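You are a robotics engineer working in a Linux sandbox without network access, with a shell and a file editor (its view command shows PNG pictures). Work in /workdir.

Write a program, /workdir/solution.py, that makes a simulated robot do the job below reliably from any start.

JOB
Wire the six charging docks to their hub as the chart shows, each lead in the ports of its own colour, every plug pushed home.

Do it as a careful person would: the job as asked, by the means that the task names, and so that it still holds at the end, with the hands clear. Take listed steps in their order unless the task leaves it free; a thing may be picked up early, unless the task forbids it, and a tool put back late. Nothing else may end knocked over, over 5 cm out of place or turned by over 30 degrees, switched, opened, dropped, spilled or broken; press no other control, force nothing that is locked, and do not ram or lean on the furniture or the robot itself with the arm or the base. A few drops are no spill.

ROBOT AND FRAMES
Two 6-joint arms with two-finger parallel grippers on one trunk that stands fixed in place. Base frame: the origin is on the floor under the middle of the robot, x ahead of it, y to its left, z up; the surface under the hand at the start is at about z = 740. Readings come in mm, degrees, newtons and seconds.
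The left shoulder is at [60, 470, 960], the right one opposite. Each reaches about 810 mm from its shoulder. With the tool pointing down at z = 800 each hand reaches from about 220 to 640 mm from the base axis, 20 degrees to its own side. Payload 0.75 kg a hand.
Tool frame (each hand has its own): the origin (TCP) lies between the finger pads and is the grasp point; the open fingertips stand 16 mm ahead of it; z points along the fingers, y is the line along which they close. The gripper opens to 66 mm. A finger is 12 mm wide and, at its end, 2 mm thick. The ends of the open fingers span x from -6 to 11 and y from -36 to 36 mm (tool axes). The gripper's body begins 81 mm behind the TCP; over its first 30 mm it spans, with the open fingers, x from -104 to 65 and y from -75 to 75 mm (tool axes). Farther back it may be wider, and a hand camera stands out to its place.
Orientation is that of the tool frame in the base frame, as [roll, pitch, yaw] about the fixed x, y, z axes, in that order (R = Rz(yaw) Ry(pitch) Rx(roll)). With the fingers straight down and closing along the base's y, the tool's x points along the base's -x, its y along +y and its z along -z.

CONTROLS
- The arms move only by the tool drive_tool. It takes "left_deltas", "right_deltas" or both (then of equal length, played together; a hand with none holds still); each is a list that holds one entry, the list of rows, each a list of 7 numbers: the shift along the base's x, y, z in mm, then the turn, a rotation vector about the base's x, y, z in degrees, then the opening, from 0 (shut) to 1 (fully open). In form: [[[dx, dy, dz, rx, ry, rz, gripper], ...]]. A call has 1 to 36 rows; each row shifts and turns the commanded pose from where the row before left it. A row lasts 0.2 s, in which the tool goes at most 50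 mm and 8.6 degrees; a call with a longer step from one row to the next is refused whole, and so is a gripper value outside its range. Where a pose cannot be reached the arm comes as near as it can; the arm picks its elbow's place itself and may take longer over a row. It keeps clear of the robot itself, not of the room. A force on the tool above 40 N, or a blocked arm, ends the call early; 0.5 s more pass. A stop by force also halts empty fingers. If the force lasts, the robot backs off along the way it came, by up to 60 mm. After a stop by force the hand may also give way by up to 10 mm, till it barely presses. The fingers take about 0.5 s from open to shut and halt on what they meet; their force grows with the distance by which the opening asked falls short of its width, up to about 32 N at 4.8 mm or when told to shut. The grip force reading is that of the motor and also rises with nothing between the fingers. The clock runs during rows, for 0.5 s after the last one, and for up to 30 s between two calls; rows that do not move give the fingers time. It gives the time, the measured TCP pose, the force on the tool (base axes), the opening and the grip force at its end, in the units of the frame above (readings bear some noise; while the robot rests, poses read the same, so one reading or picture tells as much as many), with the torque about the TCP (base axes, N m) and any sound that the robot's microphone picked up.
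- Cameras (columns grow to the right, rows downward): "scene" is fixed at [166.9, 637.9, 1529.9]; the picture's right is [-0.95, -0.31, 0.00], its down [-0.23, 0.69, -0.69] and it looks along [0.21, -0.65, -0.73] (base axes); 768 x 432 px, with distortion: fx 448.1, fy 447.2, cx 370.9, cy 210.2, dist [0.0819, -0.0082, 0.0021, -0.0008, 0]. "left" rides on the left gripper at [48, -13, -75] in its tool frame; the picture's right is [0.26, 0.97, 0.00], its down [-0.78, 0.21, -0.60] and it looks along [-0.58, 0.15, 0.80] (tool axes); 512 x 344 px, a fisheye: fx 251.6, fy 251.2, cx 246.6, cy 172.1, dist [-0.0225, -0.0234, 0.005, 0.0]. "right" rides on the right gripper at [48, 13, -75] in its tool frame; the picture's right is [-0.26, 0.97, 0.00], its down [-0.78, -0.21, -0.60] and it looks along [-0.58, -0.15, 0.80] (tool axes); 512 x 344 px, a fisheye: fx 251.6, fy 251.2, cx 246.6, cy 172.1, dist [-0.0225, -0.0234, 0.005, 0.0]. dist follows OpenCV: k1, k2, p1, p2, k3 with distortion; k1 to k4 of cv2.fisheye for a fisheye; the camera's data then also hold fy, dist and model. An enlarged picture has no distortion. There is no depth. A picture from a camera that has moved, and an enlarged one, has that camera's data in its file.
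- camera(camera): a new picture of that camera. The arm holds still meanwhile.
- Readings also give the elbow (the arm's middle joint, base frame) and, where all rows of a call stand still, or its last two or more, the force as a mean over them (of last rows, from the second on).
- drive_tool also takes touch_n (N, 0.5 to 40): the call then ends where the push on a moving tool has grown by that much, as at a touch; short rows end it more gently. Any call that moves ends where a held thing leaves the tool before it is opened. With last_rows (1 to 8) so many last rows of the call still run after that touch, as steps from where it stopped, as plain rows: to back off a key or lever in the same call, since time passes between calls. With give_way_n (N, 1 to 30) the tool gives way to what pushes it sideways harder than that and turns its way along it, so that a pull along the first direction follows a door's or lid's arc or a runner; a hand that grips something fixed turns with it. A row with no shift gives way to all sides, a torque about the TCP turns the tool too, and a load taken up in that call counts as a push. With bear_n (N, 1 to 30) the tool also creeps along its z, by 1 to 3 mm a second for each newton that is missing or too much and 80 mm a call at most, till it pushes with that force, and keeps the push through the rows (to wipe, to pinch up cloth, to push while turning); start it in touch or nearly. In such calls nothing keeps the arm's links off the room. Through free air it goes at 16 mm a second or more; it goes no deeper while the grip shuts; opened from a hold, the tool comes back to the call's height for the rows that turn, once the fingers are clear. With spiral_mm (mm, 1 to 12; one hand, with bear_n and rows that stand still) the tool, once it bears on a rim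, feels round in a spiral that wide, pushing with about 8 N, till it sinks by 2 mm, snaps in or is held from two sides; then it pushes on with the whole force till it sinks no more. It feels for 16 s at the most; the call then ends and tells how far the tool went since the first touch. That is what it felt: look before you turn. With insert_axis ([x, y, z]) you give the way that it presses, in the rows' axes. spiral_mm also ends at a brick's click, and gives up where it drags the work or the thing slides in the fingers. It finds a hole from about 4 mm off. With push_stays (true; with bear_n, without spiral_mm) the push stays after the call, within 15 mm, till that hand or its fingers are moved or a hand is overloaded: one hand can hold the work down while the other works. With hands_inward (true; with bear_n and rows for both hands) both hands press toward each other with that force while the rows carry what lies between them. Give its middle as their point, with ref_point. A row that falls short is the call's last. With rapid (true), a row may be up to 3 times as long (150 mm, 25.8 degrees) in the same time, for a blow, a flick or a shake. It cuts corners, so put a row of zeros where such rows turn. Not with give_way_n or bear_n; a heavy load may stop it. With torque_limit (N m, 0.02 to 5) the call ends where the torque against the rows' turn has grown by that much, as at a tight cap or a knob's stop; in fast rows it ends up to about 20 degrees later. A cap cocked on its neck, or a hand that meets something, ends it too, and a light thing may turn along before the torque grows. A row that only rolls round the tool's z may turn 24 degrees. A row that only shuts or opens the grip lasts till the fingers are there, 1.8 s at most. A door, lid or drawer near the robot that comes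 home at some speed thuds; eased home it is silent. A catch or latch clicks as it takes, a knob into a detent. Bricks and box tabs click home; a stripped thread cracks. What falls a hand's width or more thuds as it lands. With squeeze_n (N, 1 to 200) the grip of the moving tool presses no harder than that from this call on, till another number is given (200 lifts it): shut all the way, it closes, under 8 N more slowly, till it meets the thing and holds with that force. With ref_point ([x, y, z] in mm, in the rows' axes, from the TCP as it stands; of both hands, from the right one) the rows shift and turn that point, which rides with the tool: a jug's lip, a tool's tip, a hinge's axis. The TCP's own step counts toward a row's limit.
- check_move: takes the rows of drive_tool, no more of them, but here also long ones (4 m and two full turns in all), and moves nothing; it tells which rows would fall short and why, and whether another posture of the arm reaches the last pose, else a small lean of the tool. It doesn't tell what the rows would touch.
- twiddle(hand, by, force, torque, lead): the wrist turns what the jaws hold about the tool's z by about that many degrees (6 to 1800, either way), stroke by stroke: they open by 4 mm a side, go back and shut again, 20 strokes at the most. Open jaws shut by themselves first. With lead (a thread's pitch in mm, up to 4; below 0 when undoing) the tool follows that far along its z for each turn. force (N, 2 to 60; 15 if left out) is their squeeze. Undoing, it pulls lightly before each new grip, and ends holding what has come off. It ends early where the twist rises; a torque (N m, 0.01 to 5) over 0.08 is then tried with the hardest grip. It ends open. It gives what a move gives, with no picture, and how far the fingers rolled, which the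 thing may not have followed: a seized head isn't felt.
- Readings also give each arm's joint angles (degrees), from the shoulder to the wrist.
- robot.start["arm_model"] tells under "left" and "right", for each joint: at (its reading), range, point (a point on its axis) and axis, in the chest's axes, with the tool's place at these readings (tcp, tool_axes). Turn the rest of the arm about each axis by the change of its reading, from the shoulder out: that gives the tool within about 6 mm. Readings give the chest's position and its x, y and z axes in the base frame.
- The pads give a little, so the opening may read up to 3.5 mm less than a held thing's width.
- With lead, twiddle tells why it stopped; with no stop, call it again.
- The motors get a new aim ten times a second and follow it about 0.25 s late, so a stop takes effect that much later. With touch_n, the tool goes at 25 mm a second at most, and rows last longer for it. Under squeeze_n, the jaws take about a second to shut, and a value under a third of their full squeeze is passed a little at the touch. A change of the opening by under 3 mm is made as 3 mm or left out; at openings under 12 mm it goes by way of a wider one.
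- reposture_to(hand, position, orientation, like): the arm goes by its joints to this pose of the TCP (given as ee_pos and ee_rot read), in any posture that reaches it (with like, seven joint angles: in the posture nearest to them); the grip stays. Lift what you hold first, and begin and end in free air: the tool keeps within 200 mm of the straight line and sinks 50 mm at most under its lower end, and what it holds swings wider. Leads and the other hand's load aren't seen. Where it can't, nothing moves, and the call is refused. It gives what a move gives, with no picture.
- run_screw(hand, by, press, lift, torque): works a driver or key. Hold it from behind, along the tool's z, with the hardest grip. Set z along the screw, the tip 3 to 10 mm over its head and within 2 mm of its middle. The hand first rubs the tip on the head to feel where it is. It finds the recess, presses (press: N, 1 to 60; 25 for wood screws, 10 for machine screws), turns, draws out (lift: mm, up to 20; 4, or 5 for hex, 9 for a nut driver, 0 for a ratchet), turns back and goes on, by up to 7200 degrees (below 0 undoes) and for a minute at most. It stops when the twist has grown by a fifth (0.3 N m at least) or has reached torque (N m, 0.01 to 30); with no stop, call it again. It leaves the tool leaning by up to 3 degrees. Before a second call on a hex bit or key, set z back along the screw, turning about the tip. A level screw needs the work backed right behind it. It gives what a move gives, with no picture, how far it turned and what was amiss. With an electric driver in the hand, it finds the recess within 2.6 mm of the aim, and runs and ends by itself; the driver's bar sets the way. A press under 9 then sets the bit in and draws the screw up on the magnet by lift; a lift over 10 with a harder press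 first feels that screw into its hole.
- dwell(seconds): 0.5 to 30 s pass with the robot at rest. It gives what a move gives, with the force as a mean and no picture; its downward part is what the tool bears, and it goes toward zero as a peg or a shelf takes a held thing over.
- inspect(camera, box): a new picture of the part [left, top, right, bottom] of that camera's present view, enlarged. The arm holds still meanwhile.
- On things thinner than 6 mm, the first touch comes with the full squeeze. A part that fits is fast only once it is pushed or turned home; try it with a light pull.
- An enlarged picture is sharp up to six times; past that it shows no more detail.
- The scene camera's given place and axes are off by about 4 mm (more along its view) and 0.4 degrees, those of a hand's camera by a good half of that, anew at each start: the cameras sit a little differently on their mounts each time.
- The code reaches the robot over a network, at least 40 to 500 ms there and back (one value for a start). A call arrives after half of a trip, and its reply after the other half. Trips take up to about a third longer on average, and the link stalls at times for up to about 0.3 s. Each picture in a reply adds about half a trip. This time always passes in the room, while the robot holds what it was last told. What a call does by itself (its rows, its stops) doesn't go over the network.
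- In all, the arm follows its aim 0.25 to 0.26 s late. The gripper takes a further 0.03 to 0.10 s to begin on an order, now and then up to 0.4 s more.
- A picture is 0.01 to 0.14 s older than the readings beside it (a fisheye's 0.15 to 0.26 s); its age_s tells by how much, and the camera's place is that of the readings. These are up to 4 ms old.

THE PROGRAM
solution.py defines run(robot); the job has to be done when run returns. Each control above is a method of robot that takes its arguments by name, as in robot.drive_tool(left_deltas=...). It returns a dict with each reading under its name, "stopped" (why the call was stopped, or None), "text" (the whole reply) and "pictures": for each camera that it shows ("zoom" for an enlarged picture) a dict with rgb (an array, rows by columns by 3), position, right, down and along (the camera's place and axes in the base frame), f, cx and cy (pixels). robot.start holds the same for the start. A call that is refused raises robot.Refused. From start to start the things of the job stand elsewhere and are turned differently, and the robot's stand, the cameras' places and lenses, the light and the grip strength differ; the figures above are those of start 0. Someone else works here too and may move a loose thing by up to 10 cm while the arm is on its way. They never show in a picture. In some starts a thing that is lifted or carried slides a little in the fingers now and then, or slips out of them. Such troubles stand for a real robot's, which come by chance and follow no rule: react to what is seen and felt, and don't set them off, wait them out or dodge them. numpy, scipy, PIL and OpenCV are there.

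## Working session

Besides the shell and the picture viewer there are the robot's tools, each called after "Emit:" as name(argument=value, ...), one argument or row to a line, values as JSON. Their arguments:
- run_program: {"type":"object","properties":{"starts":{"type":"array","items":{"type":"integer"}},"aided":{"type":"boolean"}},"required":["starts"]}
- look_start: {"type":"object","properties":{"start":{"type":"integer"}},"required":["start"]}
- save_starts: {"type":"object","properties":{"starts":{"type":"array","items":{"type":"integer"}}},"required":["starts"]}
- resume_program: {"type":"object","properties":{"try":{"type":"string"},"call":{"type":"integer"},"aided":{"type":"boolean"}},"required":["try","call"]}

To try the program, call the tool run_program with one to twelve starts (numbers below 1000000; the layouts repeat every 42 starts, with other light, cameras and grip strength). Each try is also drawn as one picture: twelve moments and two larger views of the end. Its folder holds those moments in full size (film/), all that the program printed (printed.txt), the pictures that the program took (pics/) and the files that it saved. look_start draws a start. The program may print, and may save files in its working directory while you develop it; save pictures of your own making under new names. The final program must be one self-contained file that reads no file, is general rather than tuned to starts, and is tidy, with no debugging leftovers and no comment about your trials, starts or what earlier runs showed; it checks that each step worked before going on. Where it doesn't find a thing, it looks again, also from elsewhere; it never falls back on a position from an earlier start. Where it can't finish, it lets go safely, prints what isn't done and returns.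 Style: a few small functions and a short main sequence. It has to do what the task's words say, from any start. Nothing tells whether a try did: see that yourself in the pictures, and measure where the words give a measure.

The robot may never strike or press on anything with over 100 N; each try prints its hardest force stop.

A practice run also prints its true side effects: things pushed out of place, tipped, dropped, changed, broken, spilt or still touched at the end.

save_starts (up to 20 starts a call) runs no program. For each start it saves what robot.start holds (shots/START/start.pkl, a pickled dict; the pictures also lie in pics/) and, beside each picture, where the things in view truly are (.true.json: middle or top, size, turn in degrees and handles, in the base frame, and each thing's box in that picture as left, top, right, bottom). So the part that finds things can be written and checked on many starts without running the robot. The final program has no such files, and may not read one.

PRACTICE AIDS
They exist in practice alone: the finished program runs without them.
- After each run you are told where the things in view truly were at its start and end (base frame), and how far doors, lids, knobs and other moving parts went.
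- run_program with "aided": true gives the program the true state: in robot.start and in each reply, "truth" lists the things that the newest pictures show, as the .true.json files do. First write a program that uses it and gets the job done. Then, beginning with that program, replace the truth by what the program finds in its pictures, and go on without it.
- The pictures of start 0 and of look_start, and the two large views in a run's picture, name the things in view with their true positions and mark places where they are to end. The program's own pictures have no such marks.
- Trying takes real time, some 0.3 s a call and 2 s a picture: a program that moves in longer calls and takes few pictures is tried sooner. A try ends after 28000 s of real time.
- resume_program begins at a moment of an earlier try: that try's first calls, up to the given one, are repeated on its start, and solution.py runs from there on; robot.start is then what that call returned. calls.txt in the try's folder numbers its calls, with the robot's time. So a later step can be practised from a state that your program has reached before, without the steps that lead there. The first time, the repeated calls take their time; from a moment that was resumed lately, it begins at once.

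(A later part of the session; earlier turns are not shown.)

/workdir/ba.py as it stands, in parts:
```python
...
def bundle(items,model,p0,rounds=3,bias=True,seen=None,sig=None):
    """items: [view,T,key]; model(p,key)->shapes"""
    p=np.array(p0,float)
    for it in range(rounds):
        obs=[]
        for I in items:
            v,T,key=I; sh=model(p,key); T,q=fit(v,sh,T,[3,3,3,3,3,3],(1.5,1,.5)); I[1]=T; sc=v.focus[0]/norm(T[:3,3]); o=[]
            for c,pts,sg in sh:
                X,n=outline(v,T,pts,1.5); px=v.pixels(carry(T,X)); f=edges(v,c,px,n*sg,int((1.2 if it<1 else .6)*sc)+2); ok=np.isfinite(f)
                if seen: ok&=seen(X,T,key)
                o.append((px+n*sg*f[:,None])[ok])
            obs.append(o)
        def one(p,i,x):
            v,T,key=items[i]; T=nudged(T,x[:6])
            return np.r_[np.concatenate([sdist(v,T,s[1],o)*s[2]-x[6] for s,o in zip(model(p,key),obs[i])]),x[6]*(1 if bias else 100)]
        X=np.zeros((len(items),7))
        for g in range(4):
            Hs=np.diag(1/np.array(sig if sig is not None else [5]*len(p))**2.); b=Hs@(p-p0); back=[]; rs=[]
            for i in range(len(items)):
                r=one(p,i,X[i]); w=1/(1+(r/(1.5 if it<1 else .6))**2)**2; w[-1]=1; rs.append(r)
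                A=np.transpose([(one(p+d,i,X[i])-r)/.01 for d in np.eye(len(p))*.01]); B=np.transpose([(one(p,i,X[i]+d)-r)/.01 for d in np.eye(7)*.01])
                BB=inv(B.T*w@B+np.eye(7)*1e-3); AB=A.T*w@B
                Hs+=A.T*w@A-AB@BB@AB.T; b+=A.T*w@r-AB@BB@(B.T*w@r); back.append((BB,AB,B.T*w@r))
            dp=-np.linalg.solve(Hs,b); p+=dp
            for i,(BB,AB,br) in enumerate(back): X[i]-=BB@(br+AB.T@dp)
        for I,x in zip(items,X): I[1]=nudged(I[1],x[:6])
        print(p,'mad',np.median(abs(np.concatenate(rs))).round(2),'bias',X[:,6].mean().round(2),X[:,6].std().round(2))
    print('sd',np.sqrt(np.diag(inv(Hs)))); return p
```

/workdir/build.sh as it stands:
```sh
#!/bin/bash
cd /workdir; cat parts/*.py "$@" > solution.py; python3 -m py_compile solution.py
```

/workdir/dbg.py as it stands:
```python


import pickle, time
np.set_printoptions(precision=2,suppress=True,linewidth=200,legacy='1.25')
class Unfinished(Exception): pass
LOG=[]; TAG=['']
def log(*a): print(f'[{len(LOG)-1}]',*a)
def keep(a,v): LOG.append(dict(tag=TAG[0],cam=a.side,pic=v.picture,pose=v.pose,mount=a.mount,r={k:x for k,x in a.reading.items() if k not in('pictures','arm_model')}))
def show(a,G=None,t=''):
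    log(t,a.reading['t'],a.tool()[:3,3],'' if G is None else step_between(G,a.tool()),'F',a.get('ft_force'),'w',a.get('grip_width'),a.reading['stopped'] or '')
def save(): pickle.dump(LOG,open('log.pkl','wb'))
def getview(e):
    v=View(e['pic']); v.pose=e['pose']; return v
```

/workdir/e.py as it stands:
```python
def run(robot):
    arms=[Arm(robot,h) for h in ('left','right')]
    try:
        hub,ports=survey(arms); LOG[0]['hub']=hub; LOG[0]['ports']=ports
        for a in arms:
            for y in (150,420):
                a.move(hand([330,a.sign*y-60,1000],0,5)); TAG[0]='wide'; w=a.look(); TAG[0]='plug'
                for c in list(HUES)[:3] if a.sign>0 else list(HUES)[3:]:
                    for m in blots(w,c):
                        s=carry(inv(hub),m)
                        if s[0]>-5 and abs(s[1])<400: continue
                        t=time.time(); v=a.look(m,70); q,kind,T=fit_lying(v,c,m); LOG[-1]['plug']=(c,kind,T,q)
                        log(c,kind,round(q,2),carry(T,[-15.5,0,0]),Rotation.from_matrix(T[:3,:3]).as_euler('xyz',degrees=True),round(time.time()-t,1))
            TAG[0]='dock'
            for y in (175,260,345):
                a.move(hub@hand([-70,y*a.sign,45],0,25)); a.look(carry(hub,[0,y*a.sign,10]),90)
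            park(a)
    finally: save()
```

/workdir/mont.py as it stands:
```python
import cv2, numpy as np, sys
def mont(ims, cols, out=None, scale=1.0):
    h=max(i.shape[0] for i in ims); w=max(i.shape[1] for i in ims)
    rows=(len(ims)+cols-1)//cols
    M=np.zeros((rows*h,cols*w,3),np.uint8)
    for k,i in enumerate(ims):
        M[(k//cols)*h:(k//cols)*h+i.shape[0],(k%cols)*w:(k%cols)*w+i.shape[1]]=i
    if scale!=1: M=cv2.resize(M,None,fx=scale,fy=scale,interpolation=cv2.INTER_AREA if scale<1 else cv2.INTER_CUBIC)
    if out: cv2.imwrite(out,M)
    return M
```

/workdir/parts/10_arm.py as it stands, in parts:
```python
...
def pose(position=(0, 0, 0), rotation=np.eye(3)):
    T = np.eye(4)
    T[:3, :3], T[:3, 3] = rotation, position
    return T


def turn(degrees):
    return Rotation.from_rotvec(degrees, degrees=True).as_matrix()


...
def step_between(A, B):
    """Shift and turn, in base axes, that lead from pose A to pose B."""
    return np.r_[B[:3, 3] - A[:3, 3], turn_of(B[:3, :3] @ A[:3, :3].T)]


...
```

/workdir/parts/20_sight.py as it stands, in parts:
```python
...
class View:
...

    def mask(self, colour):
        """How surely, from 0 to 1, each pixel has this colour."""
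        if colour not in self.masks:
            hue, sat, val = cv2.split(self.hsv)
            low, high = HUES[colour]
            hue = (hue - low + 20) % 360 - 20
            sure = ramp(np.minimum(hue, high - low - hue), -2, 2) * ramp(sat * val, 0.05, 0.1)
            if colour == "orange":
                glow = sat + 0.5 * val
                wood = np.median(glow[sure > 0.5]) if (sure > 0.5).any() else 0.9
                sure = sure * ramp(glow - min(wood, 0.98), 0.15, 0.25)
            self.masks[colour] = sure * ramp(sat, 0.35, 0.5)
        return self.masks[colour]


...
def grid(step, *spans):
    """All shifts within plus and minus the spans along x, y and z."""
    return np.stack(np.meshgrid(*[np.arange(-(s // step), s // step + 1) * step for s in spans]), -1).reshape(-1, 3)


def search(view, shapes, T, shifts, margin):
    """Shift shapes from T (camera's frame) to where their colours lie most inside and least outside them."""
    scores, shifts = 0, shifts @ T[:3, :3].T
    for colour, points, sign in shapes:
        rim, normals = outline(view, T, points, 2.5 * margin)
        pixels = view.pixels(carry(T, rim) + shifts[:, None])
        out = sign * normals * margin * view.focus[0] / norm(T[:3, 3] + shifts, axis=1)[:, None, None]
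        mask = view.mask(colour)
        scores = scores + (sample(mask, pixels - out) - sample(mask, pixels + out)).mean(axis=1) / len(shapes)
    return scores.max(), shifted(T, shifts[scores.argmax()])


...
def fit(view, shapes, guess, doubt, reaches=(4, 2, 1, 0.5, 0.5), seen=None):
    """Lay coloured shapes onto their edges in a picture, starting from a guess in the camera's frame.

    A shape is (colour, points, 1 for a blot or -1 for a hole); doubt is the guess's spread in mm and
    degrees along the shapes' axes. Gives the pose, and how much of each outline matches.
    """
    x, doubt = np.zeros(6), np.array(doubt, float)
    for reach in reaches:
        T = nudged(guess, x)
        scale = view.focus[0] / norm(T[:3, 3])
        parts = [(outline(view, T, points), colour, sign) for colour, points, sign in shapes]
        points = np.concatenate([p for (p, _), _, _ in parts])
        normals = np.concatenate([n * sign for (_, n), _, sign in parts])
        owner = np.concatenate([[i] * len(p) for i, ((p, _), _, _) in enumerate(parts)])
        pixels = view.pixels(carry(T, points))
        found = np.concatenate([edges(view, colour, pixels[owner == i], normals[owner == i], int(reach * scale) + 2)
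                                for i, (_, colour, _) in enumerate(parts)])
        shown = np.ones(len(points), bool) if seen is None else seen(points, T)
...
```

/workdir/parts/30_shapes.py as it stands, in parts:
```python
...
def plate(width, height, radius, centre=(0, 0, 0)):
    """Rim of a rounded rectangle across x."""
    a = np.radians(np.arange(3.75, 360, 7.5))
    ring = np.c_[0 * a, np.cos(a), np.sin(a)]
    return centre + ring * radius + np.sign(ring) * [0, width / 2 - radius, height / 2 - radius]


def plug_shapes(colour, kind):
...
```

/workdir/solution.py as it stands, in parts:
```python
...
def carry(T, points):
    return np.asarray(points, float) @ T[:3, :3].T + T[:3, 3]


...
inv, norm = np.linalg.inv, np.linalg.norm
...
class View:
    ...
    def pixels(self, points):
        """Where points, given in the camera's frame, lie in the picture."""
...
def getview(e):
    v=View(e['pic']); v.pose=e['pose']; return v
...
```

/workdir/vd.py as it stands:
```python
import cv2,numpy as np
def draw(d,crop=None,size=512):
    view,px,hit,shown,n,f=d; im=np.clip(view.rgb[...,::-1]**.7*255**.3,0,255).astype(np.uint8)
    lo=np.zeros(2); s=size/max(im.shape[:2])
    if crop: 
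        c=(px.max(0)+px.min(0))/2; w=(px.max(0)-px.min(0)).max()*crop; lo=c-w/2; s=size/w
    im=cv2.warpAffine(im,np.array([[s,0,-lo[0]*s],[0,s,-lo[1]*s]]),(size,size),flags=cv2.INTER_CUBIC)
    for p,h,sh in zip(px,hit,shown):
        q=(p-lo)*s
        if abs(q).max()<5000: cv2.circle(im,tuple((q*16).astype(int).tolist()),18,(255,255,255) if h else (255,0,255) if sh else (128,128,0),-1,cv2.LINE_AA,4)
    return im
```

```bash
cd /workdir && python3 -c "
import pickle,numpy as np
np.set_printoptions(precision=1,suppress=True,linewidth=200)
L=pickle.load(open('runs/010_start19/log.pkl','rb'))
for i in range(0,42):
    r=L[i]['r']; s=L[i]['cam']; t=r['text'].split('\n'); print(i,s,r['t'],r[s+'_ee_pos'],r[s+'_ee_rot'],r[s+'_joint angles'],r['stopped'],[x for x in t if not (x.startswith('left_') or x.startswith('right_') or x.startswith('t:') or x.startswith('chest'))])
" | cut -c1-420; sed -n 1,54p runs/010_start19/calls.txt | tr '\n' ';'; ls runs/010_start19
```

```text
0 left 13.1 [306.3, 56.9, 990.7] [179.1, 35.8, 177.6] [72.5, 16.3, 0.0, 88.8, -37.1, 67.0, 82.9] None ["left joints allow a turn about the tool's z of: [250.0, -90.0]"]
1 left 18.0 [420.7, -81.4, 878.6] [-179.5, 39.0, -178.9] [66.9, 68.1, 0.0, 18.7, -36.3, 78.6, 70.5] None ["left joints allow a turn about the tool's z of: [240.0, -100.0]"]
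2 left 21.6 [455.3, -40.3, 828.6] [-179.7, 23.8, 154.3] [55.7, 55.9, 0.0, 47.1, -13.7, 56.7, 35.4] None ["left joints allow a turn about the tool's z of: [210.0, -140.0]"]
3 left 26.0 [378.5, -35.2, 804.2] [178.5, 21.0, -155.6] [64.6, 66.5, 0.0, 30.1, -21.0, 85.0, 91.5] None ["left joints allow a turn about the tool's z of: [260.0, -80.0]"]
4 left 29.9 [417.6, -35.2, 823.8] [-178.2, 22.6, -179.4] [60.7, 55.8, 0.0, 47.9, -20.8, 64.8, 67.8] None ["left joints allow a turn about the tool's z of: [240.0, -100.0]"]
5 left 34.5 [389.0, 31.7, 912.4] [-174.6, 9.9, 172.3] [54.3, 34.3, 0.0, 68.4, -3.7, 66.7, 47.3] None ["left joints allow a turn about the tool's z of: [220.0, -120.0]"]
6 right 43.8 [305.2, -55.7, 984.0] [-178.7, 35.2, -178.4] [72.6, 17.4, 0.0, 88.3, -36.7, 67.6, 83.7] None ["right joints allow a turn about the tool's z of: [90.0, -260.0]"]
7 right 48.9 [422.6, -106.4, 896.4] [-172.8, 40.7, -170.7] [57.8, 25.0, 0.0, 97.3, -51.2, 46.8, 84.0] None ["right joints allow a turn about the tool's z of: [90.0, -260.0]"]
8 right 53.1 [442.7, -176.4, 832.3] [-176.2, 22.3, -147.5] [40.2, 24.4, 0.0, 105.4, -13.7, 29.3, 19.1] None ["right joints allow a turn about the tool's z of: [150.0, -190.0]"]
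9 right 57.9 [450.4, -57.5, 836.3] [-175.1, 27.3, 161.9] [55.9, 49.6, 0.0, 58.9, -29.2, 71.1, 84.7] None ["right joints allow a turn about the tool's z of: [90.0, -260.0]"]
10 right 62.3 [454.3, -103.3, 834.0] [-175.3, 24.5, -172.7] [50.2, 36.4, 0.0, 83.9, -27.3, 47.9, 60.2] None ["right joints allow a turn about the tool's z of: [110.0, -230.0]"]
11 right 66.6 [492.4, -104.1, 922.0] [-177.5, 8.9, -173.4] [42.8, 42.7, 0.0, 51.3, -7.3, 80.4, 37.2] None ["right joints allow a turn about the tool's z of: [130.0, -210.0]"]
12 left 76.5 [508.4, 167.0, 916.2] [155.5, 30.3, -177.0] [47.2, 40.8, 0.0, 63.6, -38.9, 80.1, 65.4] None ["left joints allow a turn about the tool's z of: [240.0, -110.0]"]
13 left 76.5 [508.4, 167.0, 916.2] [155.5, 30.3, -177.0] [47.2, 40.8, 0.0, 63.6, -38.9, 80.1, 65.4] None ["left joints allow a turn about the tool's z of: [240.0, -110.0]"]
14 left 76.5 [508.4, 167.0, 916.2] [155.5, 30.3, -177.0] [47.2, 40.8, 0.0, 63.6, -38.9, 80.1, 65.4] None ["left joints allow a turn about the tool's z of: [240.0, -110.0]"]
15 left 76.5 [508.4, 167.0, 916.2] [155.5, 30.3, -177.0] [47.2, 40.8, 0.0, 63.6, -38.9, 80.1, 65.4] None ["left joints allow a turn about the tool's z of: [240.0, -110.0]"]
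16 right 86.5 [432.3, -348.9, 906.7] [-173.6, 32.9, -170.1] [25.4, -0.6, 0.0, 129.3, -36.0, 25.4, 46.6] None ["right joints allow a turn about the tool's z of: [130.0, -220.0]"]
17 right 86.5 [432.3, -348.9, 906.7] [-173.6, 32.9, -170.1] [25.4, -0.6, 0.0, 129.3, -36.0, 25.4, 46.6] None ["right joints allow a turn about the tool's z of: [130.0, -220.0]"]
18 right 86.5 [432.3, -348.9, 906.7] [-173.6, 32.9, -170.1] [25.4, -0.6, 0.0, 129.3, -36.0, 25.4, 46.6] None ["right joints allow a turn about the tool's z of: [130.0, -220.0]"]
19 right 86.5 [432.3, -348.9, 906.7] [-173.6, 32.9, -170.1] [25.4, -0.6, 0.0, 129.3, -36.0, 25.4, 46.6] None ["right joints allow a turn about the tool's z of: [130.0, -220.0]"]
20 right 92.0 [436.1, -304.7, 915.3] [-173.3, 34.2, -171.2] [33.1, 2.4, 0.0, 124.0, -40.7, 31.0, 57.6] None ["right joints allow a turn about the tool's z of: [110.0, -230.0]"]
21 right 92.0 [436.1, -304.7, 915.3] [-173.3, 34.2, -171.2] [33.1, 2.4, 0.0, 124.0, -40.7, 31.0, 57.6] None ["right joints allow a turn about the tool's z of: [110.0, -230.0]"]
22 right 92.0 [436.1, -304.7, 915.3] [-173.3, 34.2, -171.2] [33.1, 2.4, 0.0, 124.0, -40.7, 31.0, 57.6] None ["right joints allow a turn about the tool's z of: [110.0, -230.0]"]
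23 right 92.0 [436.1, -304.7, 915.3] [-173.3, 34.2, -171.2] [33.1, 2.4, 0.0, 124.0, -40.7, 31.0, 57.6] None ["right joints allow a turn about the tool's z of: [110.0, -230.0]"]
24 right 97.6 [432.8, -418.4, 916.6] [-174.7, 33.2, -171.3] [11.5, -5.8, 0.0, 133.1, -19.4, 21.0, 20.5] None ["right joints allow a turn about the tool's z of: [150.0, -190.0]"]
25 right 97.6 [432.8, -418.4, 916.6] [-174.7, 33.2, -171.3] [11.5, -5.8, 0.0, 133.1, -19.4, 21.0, 20.5] None ["right joints allow a turn about the tool's z of: [150.0, -190.0]"]
26 right 97.6 [432.8, -418.4, 916.6] [-174.7, 33.2, -171.3] [11.5, -5.8, 0.0, 133.1, -19.4, 21.0, 20.5] None ["right joints allow a turn about the tool's z of: [150.0, -190.0]"]
27 right 97.6 [432.8, -418.4, 916.6] [-174.7, 33.2, -171.3] [11.5, -5.8, 0.0, 133.1, -19.4, 21.0, 20.5] None ["right joints allow a turn about the tool's z of: [150.0, -190.0]"]
28 left 107.5 [260.3, 263.9, 1143.4] [163.6, 35.7, 143.4] [67.4, -29.5, 0.0, 110.2, -32.7, 78.1, 36.9] None ["left joints allow a turn about the tool's z of: [210.0, -130.0]"]
29 left 107.5 [260.3, 263.9, 1143.4] [163.6, 35.7, 143.4] [67.4, -29.5, 0.0, 110.2, -32.7, 78.1, 36.9] None ["left joints allow a turn about the tool's z of: [210.0, -130.0]"]
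30 left 107.5 [260.3, 263.9, 1143.4] [163.6, 35.7, 143.4] [67.4, -29.5, 0.0, 110.2, -32.7, 78.1, 36.9] None ["left joints allow a turn about the tool's z of: [210.0, -130.0]"]
31 left 107.5 [260.3, 263.9, 1143.4] [163.6, 35.7, 143.4] [67.4, -29.5, 0.0, 110.2, -32.7, 78.1, 36.9] None ["left joints allow a turn about the tool's z of: [210.0, -130.0]"]
32 left 107.5 [260.3, 263.9, 1143.4] [163.6, 35.7, 143.4] [67.4, -29.5, 0.0, 110.2, -32.7, 78.1, 36.9] None ["left joints allow a turn about the tool's z of: [210.0, -130.0]"]
33 left 107.5 [260.3, 263.9, 1143.4] [163.6, 35.7, 143.4] [67.4, -29.5, 0.0, 110.2, -32.7, 78.1, 36.9] None ["left joints allow a turn about the tool's z of: [210.0, -130.0]"]
34 left 107.5 [260.3, 263.9, 1143.4] [163.6, 35.7, 143.4] [67.4, -29.5, 0.0, 110.2, -32.7, 78.1, 36.9] None ["left joints allow a turn about the tool's z of: [210.0, -130.0]"]
35 left 107.5 [260.3, 263.9, 1143.4] [163.6, 35.7, 143.4] [67.4, -29.5, 0.0, 110.2, -32.7, 78.1, 36.9] None ["left joints allow a turn about the tool's z of: [210.0, -130.0]"]
36 left 107.5 [260.3, 263.9, 1143.4] [163.6, 35.7, 143.4] [67.4, -29.5, 0.0, 110.2, -32.7, 78.1, 36.9] None ["left joints allow a turn about the tool's z of: [210.0, -130.0]"]
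37 left 118.3 [203.1, 409.4, 1138.2] [159.0, 64.5, 166.0] [112.7, -52.5, 0.0, 137.0, -65.5, 121.2, 88.5] None ["left joints allow a turn about the tool's z of: [260.0, -80.0]"]
38 left 120.3 [196.3, 415.2, 1137.7] [159.9, 64.8, 169.4] [115.4, -51.6, 0.0, 136.9, -64.2, 125.5, 92.4] None ['left hand out of reach, approached as far as the arm can: row 1 (row 1: joint 5 at its end (1 is at the shoulder); short by 23.0 mm and 5.0 degrees)', "left joints allow a turn about the tool's z of: [260.0, -80.0]"]
39 left 126.5 [242.8, 258.6, 978.3] [111.5, 73.7, 168.3] [78.6, 23.6, 0.0, 111.4, -49.8, 115.7, 131.8] None ["left joints allow a turn about the tool's z of: [300.0, -40.0]"]
40 left 128.5 [263.0, 243.6, 1028.1] [74.7, 82.7, 134.7] [75.5, 24.3, 0.0, 104.4, -59.2, 125.2, 130.7] None ['left hand out of reach, approached as far as the arm can: row 2 (row 2: joint 5 at its end (1 is at the shoulder); short by 4.0 mm and 1.0 degrees)', "left joints allow a turn about the tool's z of: [300.0, -40.0]"]
41 right 135.5 [320.4, -222.4, 993.9] [-176.4, 4.3, -173.9] [46.6, 0.7, 0.0, 102.1, -5.7, 76.3, 42.0] None ["right joints allow a turn about the tool's z of: [130.0, -210.0]"]
1 4.6 s drive_tool;2 8.5 s drive_tool;3 13.1 s drive_tool;4 13.5 s camera;5 18.0 s drive_tool;6 18.4 s inspect;7 21.6 s drive_tool;8 22.0 s inspect;9 26.0 s drive_tool;10 26.4 s inspect;11 29.9 s drive_tool;12 30.3 s inspect;13 34.5 s drive_tool;14 34.9 s inspect;15 38.8 s drive_tool;16 43.8 s drive_tool;17 44.2 s camera;18 48.9 s drive_tool;19 49.3 s inspect;20 53.1 s drive_tool;21 53.5 s inspect;22 57.9 s drive_tool;23 58.4 s inspect;24 62.3 s drive_tool;25 62.7 s inspect;26 66.6 s drive_tool;27 67.0 s inspect;28 73.2 s drive_tool;29 76.5 s drive_tool;30 76.9 s camera;31 77.7 s inspect;32 78.4 s inspect;33 79.1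 s inspect;34 83.2 s drive_tool;35 86.5 s drive_tool;36 87.0 s camera;37 87.9 s inspect;38 88.7 s inspect;39 89.5 s inspect;40 92.0 s drive_tool;41 92.5 s camera;42 93.3 s inspect;43 94.0 s inspect;44 94.8 s inspect;45 97.6 s drive_tool;46 98.0 s camera;47 98.9 s inspect;48 99.6 s inspect;49 100.4 s inspect;50 103.9 s drive_tool;51 107.5 s drive_tool;52 108.0 s camera;53 108.7 s inspect;54 109.5 s inspect;calls.txt
film
film.png
log.pkl
pics
printed.txt
solution.py
```

```bash
cd /workdir
cat > m11.py <<'E'
import pickle,cv2,numpy as np
from solution import *
from mont import mont
ims=[]
for r,idx in (('1',[37,38,40,45,51,52,54,58]),('19',[29,33,42,43,44,46,48,50])):
    L=pickle.load(open(f'runs/010_start{r}/log.pkl','rb'))
    for i in idx:
        e=L[i]; v=getview(e); c,kind,T,q=e['plug']; P=carry(inv(v.pose)@T,[-15,0,0]); px=v.pixels(P); s=v.focus[0]/norm(P)
        k=384/(62*s); im=cv2.warpAffine(e['pic']['rgb'][...,::-1],np.array([[k,0,192-px[0]*k],[0,k,128-px[1]*k]]),(384,256),flags=cv2.INTER_CUBIC)
        cv2.putText(im,f'{r}:{i} {s:.1f}',(3,16),0,.6,(255,255,255),2); ims.append(im)
mont(ims,4,'v/a.png')
E
python3 m11.py
```

```text
(no output)
```

View /workdir/v/a.png

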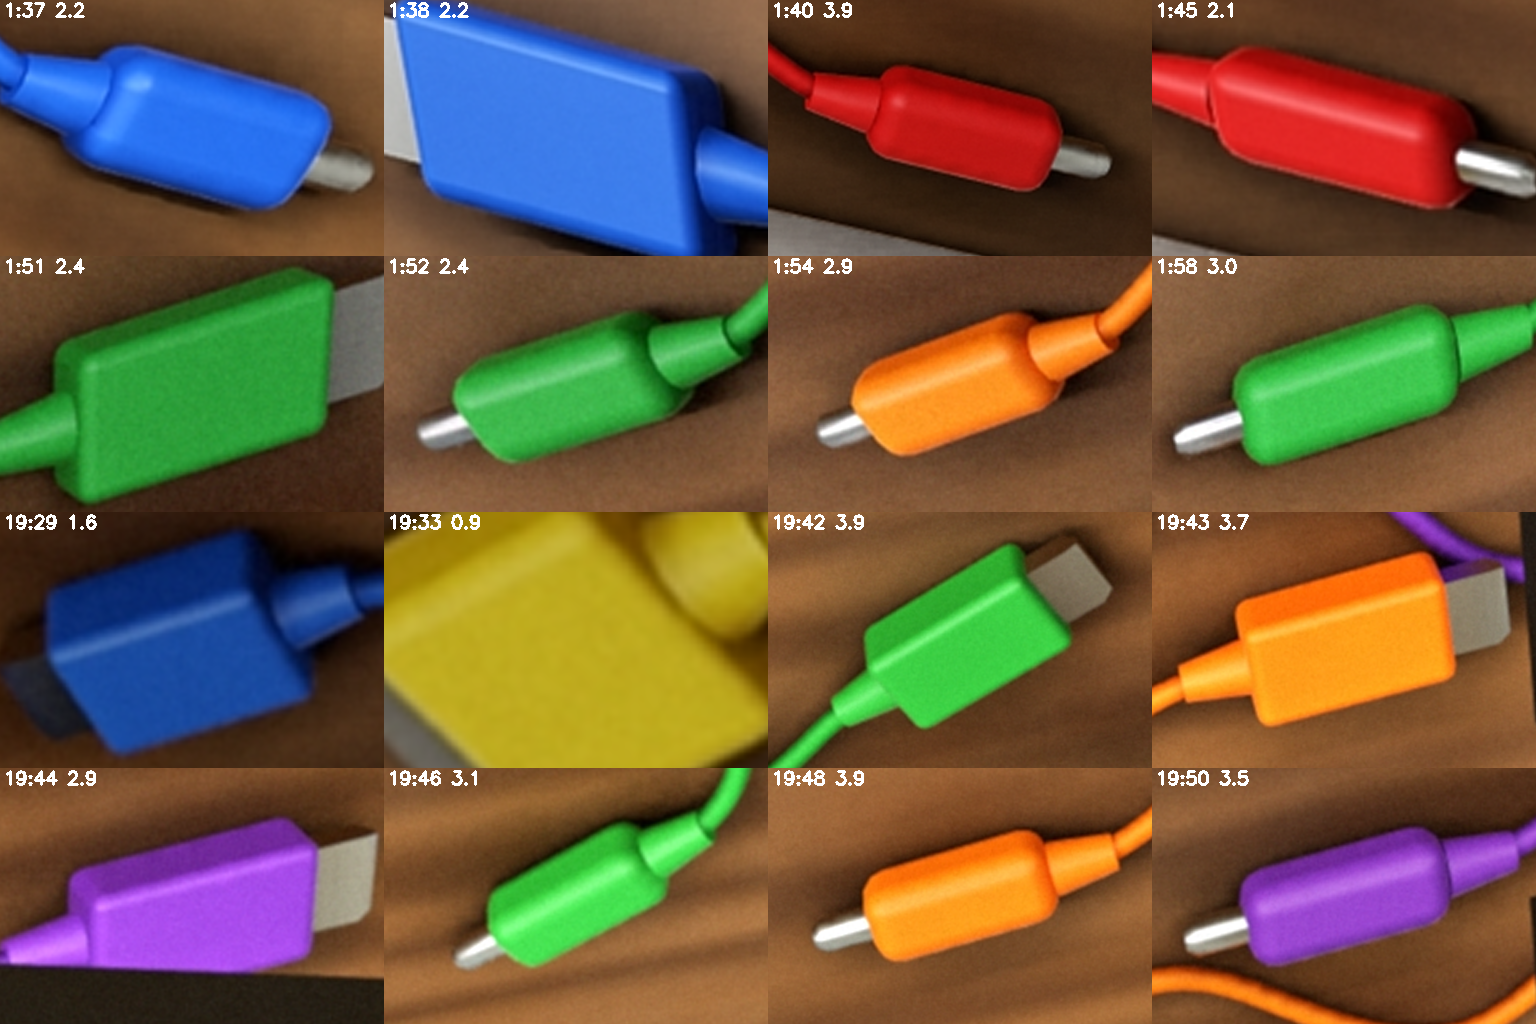

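```bash
cd /workdir && python3 - <<'E'
import re
p='parts/20_sight.py'; s=open(p).read()
s=s.replace('''    def mask(self, colour):''','''    def scale(self, point):
        """Pixels per mm at a point in the camera's frame."""
        return norm(self.pixels(point + np.eye(3)) - self.pixels(point)) / np.sqrt(2)

    def mask(self, colour):''')
s=s.replace("scale = view.focus[0] / norm(T[:3, 3])","scale = view.scale(T[:3, 3])")
s=s.replace("out = sign * normals * margin * view.focus[0] / norm(T[:3, 3] + shifts, axis=1)[:, None, None]","out = sign * normals * margin * view.scale(T[:3, 3])")
open(p,'w').write(s)
s=open('ba.py').read().replace("sc=v.focus[0]/norm(T[:3,3])","sc=v.scale(T[:3,3])"); open('ba.py','w').write(s)
E
./build.sh dbg.py e.py
cat > m12.py <<'E'
import pickle,cv2,numpy as np
from ba import *
from mont import mont
from vd import draw
def rbox(L,W,H,r):
    return np.concatenate([plate(W - 2 * (r - s), H - 2 * (r - s), s, (x, 0, 0)) for a in np.radians(np.linspace(0, 89, 7)) for s, d in [(r * np.cos(a), r - r * np.sin(a))] for x in (-d, d - L)])
def model(p,key):
    c,kind=key; L,W,H,r=(30,p[0],p[1],p[2]) if kind=='flat' else (p[3],p[4],p[5],p[6])
    return [(c,rbox(L,W,H,r),1),(c,np.r_[plate(p[7],p[7],p[7]/2,(-L,0,0)),plate(p[8],p[8],p[8]/2,(-L-p[9],0,0))],1)]
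items=[]
for r,idx,kinds in (('1',[37,38,39,40,41,43,45,51,52,53,54,57,58,62],'rffrrrrfrfrfrr'),('19',[29,32,33,42,43,46,47,48,50],'fffffrfrr')):
    L=pickle.load(open(f'runs/010_start{r}/log.pkl','rb'))
    for i,k in zip(idx,kinds):
        e=L[i]; v=getview(e); c,kind,T,q=e['plug']; kind={'f':'flat','r':'round'}[k]; m=carry(T,[-15,0,0]); sh=plug_shapes(c,kind)
        starts=[pose([*m[:2],746],turn([0,0,yaw]))@pose([15,0,0]) for yaw in range(0,360,10)]
        _,T=max((search(v,sh,inv(v.pose)@T,grid(1.5,9,9,0),1.5) for T in starts),key=lambda r:r[0])
        T,q=fit(v,sh,T,[5,5,5,3,3,4],(3,2,1,1,.5)); print(r,i,c,kind,q,carry(v.pose@T,[-15.5,0,0]),Rotation.from_matrix((v.pose@T)[:3,:3]).as_euler('xyz',degrees=True))
        items.append([v,T,(c,kind)])
p=bundle(items,model,[17,12,1.5,30,13,12,4,7.6,5.4,10],4)
S.DEBUG=[]
for v,T,k in items: T,q=fit(v,model(p,k),T,[3,3,3,3,3,3],(1,.5)); print(k,q,carry(v.pose@T,[-15.5,0,0]),Rotation.from_matrix((v.pose@T)[:3,:3]).as_euler('xyz',degrees=True))
mont([draw(d,1.4,256) for d in S.DEBUG],6,'v/a.png')
E
python3 m12.py
```

```text
1 37 blue round [0.53 0.39] [305.31 266.17 742.98] [-2.01  1.19 91.4 ]
1 38 blue flat [0.57 0.29] [317.18 -73.07 739.09] [  2.49   0.38 -88.56]
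1 39 red flat [0.46 0.2 ] [ 427.18 -165.99  744.66] [  1.03   0.83 -88.52]
1 40 red round [0.89 0.59] [428.73 169.55 740.56] [-1.44  0.73 89.79]
1 41 yellow round [0.55 0.46] [224.11 317.79 744.5 ] [ 0.23  0.98 92.44]
1 43 blue round [0.56 0.56] [304.95 266.16 736.7 ] [-0.61 -1.81 91.32]
1 45 red round [0.86 0.59] [428.   169.5  738.85] [-1.42 -0.65 90.43]
1 51 green flat [0.89 0.41] [360.58 -71.66 734.87] [-2.79  0.67 90.98]
1 52 green round [0.52 0.41] [ 365.91 -412.99  744.23] [  0.49   0.87 -88.45]
1 53 orange flat [0.92 0.51] [394.73 -57.18 736.17] [-2.23 -0.13 94.92]
1 54 orange round [0.84 0.71] [ 422.05 -398.88  741.46] [  1.76  -0.8  -85.47]
1 57 green flat [0.49 0.29] [356.61 -82.34 746.41] [-0.56  0.38 91.37]
1 58 green round [0.81 0.51] [ 367.49 -414.55  736.  ] [  3.5   -0.7  -89.15]
1 62 orange round [0.86 0.59] [ 422.21 -399.28  740.96] [  1.32   0.7  -84.7 ]
19 29 blue flat [0.5  0.22] [529.36  69.17 744.38] [ -0.35  -0.78 -90.22]
19 32 red flat [0.55 0.27] [507.57 -43.64 743.96] [ -0.17   0.8  -81.57]
19 33 yellow flat [0.75 0.54] [338.59 -57.54 741.87] [  3.27  -0.11 -89.43]
19 42 green flat [0.32 0.46] [ 518.76 -217.18  742.68] [  0.18  -0.63 113.04]
19 43 orange flat [0.92 0.49] [ 453.41 -159.54  741.09] [-3.16  1.24 91.24]
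19 46 green round [0.57 0.54] [ 651.12 -531.27  742.43] [  0.41   0.44 -68.09]
19 47 orange flat [0.88 0.51] [ 452.72 -158.39  742.32] [-0.45  0.38 91.5 ]
19 48 orange round [0.87 0.61] [ 463.55 -500.83  744.33] [  0.81   0.11 -88.03]
19 50 purple round [0.86 0.51] [ 447.61 -417.31  740.27] [  2.12   0.16 -89.52]
[16.81 12.11  1.88 29.61 12.46 11.78  3.8   7.97  5.05 10.27] mad 0.17 bias -0.09 0.6
[16.93 11.88  1.99 29.69 12.45 11.94  3.88  7.95  5.11 10.15] mad 0.13 bias 0.0 0.42
[16.96 11.84  2.06 29.51 12.34 11.84  3.81  7.94  5.06 10.14] mad 0.13 bias 0.01 0.38
[16.95 11.86  2.08 29.61 12.41 11.83  3.85  7.95  5.06 10.16] mad 0.13 bias -0.02 0.39
sd [0.13 0.22 0.18 0.41 0.2  0.3  0.17 0.14 0.13 0.14]
('blue', 'round') [0.9  0.56] [305.75 271.41 733.71] [-2.92 -5.71 92.32]
('blue', 'flat') [0.62 0.44] [315.97 -69.12 748.4 ] [  5.78   9.22 -87.11]
('red', 'flat') [0.86 0.44] [ 432.64 -174.53  734.51] [ -1.17  -0.58 -90.02]
('red', 'round') [0.86 0.59] [425.67 167.69 746.99] [ 3.18  4.8  87.86]
('yellow', 'round') [0.91 0.59] [221.32 328.19 730.41] [ 2.55 -6.69 92.26]
('blue', 'round') [0.82 0.59] [304.23 267.45 742.09] [-3.18 -1.04 91.93]
('red', 'round') [0.83 0.61] [424.33 173.64 746.95] [-1.23 -2.66 91.36]
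('green', 'flat') [0.89 0.46] [359.41 -73.27 739.25] [-2.22  1.02 90.84]
('green', 'round') [0.77 0.61] [ 366.11 -414.39  742.18] [  3.95   0.69 -88.57]
('orange', 'flat') [0.92 0.51] [393.1  -59.02 740.6 ] [-0.39 -0.37 95.05]
('orange', 'round') [0.87 0.66] [ 420.37 -396.58  745.07] [ -6.47  -0.69 -85.41]
('green', 'flat') [0.6  0.24] [358.83 -73.82 738.86] [-0.05 -6.21 92.53]
('green', 'round') [0.83 0.56] [ 366.82 -414.7   738.47] [ -5.63   4.5  -87.79]
('orange', 'round') [0.83 0.61] [ 421.13 -399.65  743.38] [ -7.56   3.3  -83.6 ]
('blue', 'flat') [0.82 0.44] [535.75  64.21 735.99] [  0.92   2.   -89.75]
('red', 'flat') [0.85 0.46] [513.95 -50.91 736.04] [ -0.09   2.96 -78.95]
('yellow', 'flat') [0.79 0.54] [339.16 -59.37 740.28] [ -0.97   0.56 -89.06]
('green', 'flat') [0.75 0.54] [ 519.26 -216.29  741.02] [ -0.38   0.55 112.81]
('orange', 'flat') [0.91 0.56] [ 451.23 -159.97  744.98] [-1.12  0.12 91.88]
('green', 'round') [0.87 0.51] [ 651.69 -531.34  742.12] [ -4.34  -0.57 -68.03]
('orange', 'flat') [0.91 0.51] [ 454.07 -155.8   739.7 ] [ 0.65 -2.01 93.41]
('orange', 'round') [0.88 0.59] [ 461.21 -500.24  748.48] [ -4.28   1.35 -87.06]
('purple', 'round') [0.88 0.59] [ 446.38 -417.5   742.76] [-16.68   3.54 -87.91]
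```

View /workdir/v/a.png

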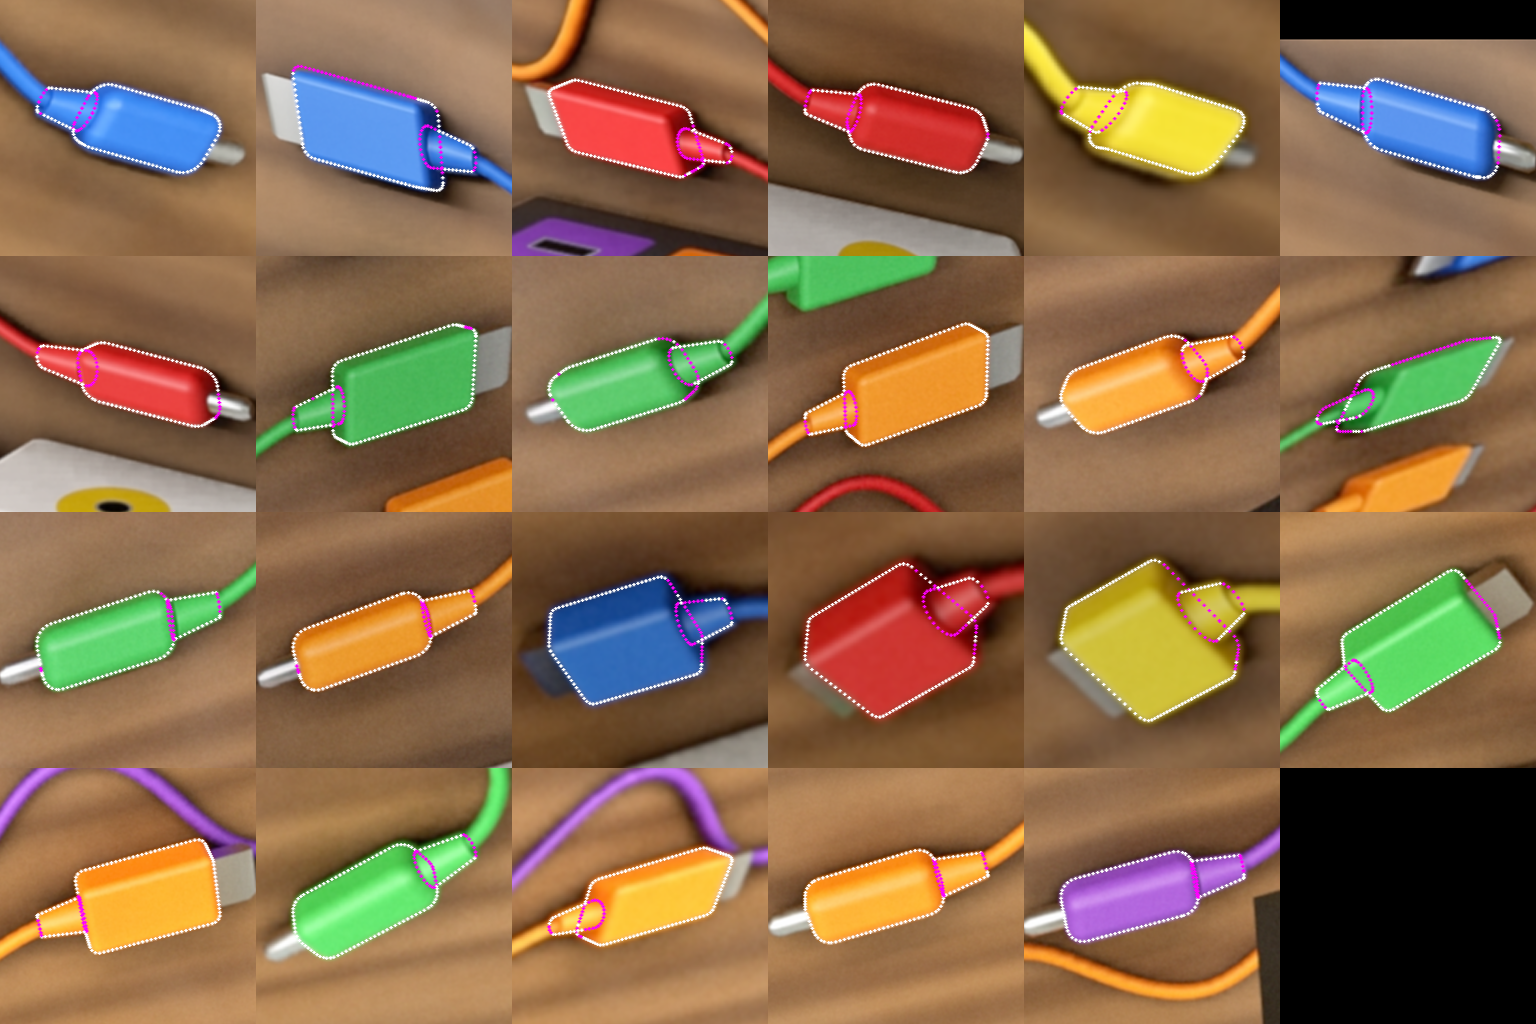

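```bash
cd /workdir && cat > m13.py <<'E'
import pickle,cv2,numpy as np
from ba import *
from mont import mont
from vd import draw
def model(p,c):
    return [(c,plate(p[0],p[0],p[0]/2),1),(c,plate(p[1],p[2],2)[:,::-1]+[p[3],0,p[4]],1),(c,plate(p[5],p[5],p[5]/2),-1)]
p0=[25,56,10,8.5,18,7.8]
items=[]
for r,idx,cs in (('1',[47,48,49,64,65,66,13,14,15,25,26,27,21,22,23],'red yellow blue green purple orange blue yellow red purple orange green blue yellow red'),('19',[51,52,53,13,14,15,17,18,19],'green purple orange red yellow blue green orange purple')):
    L=pickle.load(open(f'runs/010_start{r}/log.pkl','rb')); hub=L[0]['hub']
    for i,c in zip(idx,cs.split()):
        e=L[i]; v=getview(e); sh=model(p0,c); G=hub@pose([0,{'red':174,'yellow':260,'blue':346,'green':-174,'purple':-260,'orange':-346}[c],0])
        _,T=search(v,sh[:1],inv(v.pose)@G,grid(1,14,10,0),1.5)
        T,q=fit(v,sh,T,[15,15,15,1,1,1],(5,3,2,1,1,.5)); print(r,i,c,q,step_between(hub,v.pose@T))
        items.append([v,T,c])
p=bundle(items,model,p0,4,sig=[.01,5,5,5,5,5])
S.DEBUG=[]
for v,T,k in items: T,q=fit(v,model(p,k),T,[3,3,3,3,3,3],(1,.5)); print(k,q,carry(v.pose@T,[0,0,0]),Rotation.from_matrix((v.pose@T)[:3,:3]).as_euler('xyz',degrees=True))
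mont([draw(d,1.4,256) for d in S.DEBUG],6,'v/a.png')
E
python3 m13.py
```

```text
1 47 red [1.   0.52 0.54] [ -0.11 175.77  -2.45   0.06  -0.73  -0.24]
1 48 yellow [0.88 0.57 0.92] [ -2.82 260.52  -1.85   0.07  -0.66  -0.3 ]
1 49 blue [0.78 0.57 0.5 ] [ -4.81 345.28  -1.7    0.34  -0.77   0.38]
1 64 green [1.   0.51 0.54] [   7.93 -175.4    -1.55    0.07   -0.9     0.33]
1 65 purple [0.81 0.56 0.42] [   8.61 -260.77   -0.88   -0.17   -1.08   -0.29]
1 66 orange [0.86 0.56 1.  ] [   9.93 -346.31   -0.56   -0.22   -1.17    0.  ]
1 13 blue [0.95 0.5  0.58] [  1.99 349.29  -6.08   0.35  -0.46   0.23]
1 14 yellow [1.   0.41 1.  ] [ -2.23 260.39  -1.64   1.18  -1.12  -0.81]
1 15 red [0.92 0.48 0.67] [  4.89 172.56  -6.31  -0.01  -0.56  -0.26]
1 25 purple [1.   0.43 0.5 ] [  14.03 -261.07   -5.06   -0.17   -0.37   -0.09]
1 26 orange [1.  0.5 1. ] [  14.92 -348.99   -4.12   -0.26   -0.63   -0.2 ]
1 27 green [1.   0.48 0.54] [  12.12 -172.86   -4.99   -0.     -0.52    0.13]
1 21 blue [1.   0.43 0.5 ] [  0.54 346.75  -7.49   0.12   0.17  -0.08]
1 22 yellow [1.   0.43 1.  ] [  1.16 258.86  -6.65   0.09  -0.2   -0.1 ]
1 23 red [1.   0.49 0.5 ] [  3.52 170.47  -7.58  -0.02   0.18  -0.24]
19 51 green [1.   0.5  0.54] [   6.6  -176.05   -2.32   -0.03   -0.43    0.02]
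19 52 purple [0.78 0.56 0.5 ] [   5.41 -261.34   -1.41   -0.17   -1.01   -0.26]
19 53 orange [0.82 0.57 0.83] [   5.23 -346.56   -1.01   -0.07   -1.3    -0.22]
19 13 red [0.81 0.56 0.5 ] [ -1.17 176.69   0.    -0.36  -0.33  -0.32]
19 14 yellow [1.  0.5 0.5] [ -0.   263.14  -3.01  -0.46   0.31  -0.43]
19 15 blue [1.   0.48 0.5 ] [  0.44 351.59  -5.01  -0.34   0.9   -0.32]
19 17 green [1.   0.5  0.54] [  10.32 -173.46   -4.85   -0.03   -0.4     0.06]
19 18 orange [1.   0.5  0.83] [  12.34 -350.04   -4.76   -0.34   -0.35   -0.3 ]
19 19 purple [1.   0.43 0.54] [  11.79 -261.78   -5.19   -0.15   -0.19   -0.11]
[25.   58.4  12.48 11.28 16.81  7.5 ] mad 0.08 bias 0.33 0.1
[25.   58.27 12.66 11.1  16.81  7.45] mad 0.07 bias 0.09 0.1
[25.   58.3  12.61 11.13 16.82  7.5 ] mad 0.07 bias 0.17 0.11
[25.   58.28 12.63 11.12 16.82  7.49] mad 0.07 bias 0.14 0.11
sd [0.01 0.12 0.1  0.09 0.06 0.1 ]
red [1. 1. 1.] [458.12  84.26 762.33] [-0.02  0.33  0.7 ]
yellow [1.   1.   0.96] [456.23 169.14 762.38] [-0.05  0.19  0.66]
blue [1.   1.   0.88] [454.63 254.03 762.17] [-0.04  0.51  0.71]
green [1. 1. 1.] [ 466.14 -267.35  763.25] [-0.23  0.1   0.84]
purple [1.   1.   0.75] [ 467.75 -352.97  763.33] [-0.24  0.23  0.76]
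orange [1. 1. 1.] [ 469.22 -438.51  763.49] [-0.35  0.09  0.84]
blue [1.   1.   0.75] [457.84 257.27 760.42] [0.1  0.35 0.99]
yellow [1. 1. 1.] [459.16 168.97 760.31] [0.1  0.02 0.99]
red [1.   1.   0.83] [460.99  80.85 760.02] [0.05 0.27 0.91]
purple [1.   1.   0.62] [ 470.32 -352.87  761.06] [-0.13  0.18  1.06]
orange [1. 1. 1.] [ 471.31 -440.79  761.9 ] [-0.08 -0.05  1.12]
green [1.   1.   0.67] [ 468.38 -264.67  761.15] [-0.18  0.11  1.  ]
blue [1.   1.   0.67] [456.96 254.98 758.43] [0.12 0.42 1.02]
yellow [1.   0.99 0.96] [457.81 166.99 759.04] [0.31 0.04 1.22]
red [1.   0.99 0.62] [459.96  78.59 758.31] [0.13 0.43 1.01]
green [1.   1.   0.92] [ 566.24 -270.09  763.05] [-0.21  0.45  0.27]
purple [1.   1.   0.79] [ 566.98 -355.86  762.62] [-0.21  0.48  0.32]
orange [1. 1. 1.] [ 566.99 -441.01  762.76] [-0.09  0.46  0.46]
red [1.   0.99 0.54] [560.7   81.32 760.69] [-0.16  0.17  0.45]
yellow [1.   1.   0.75] [559.54 169.56 761.16] [-0.02 -0.01  0.52]
blue [1.   1.   0.58] [559.12 257.96 760.45] [-0.23  0.12  0.39]
green [1.   1.   0.67] [ 569.46 -267.22  760.68] [-0.25  0.6   0.38]
orange [1. 1. 1.] [ 571.02 -444.09  761.18] [-0.08  0.35  0.58]
purple [1.   1.   0.62] [ 570.61 -355.78  760.63] [-0.12  0.55  0.55]
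```

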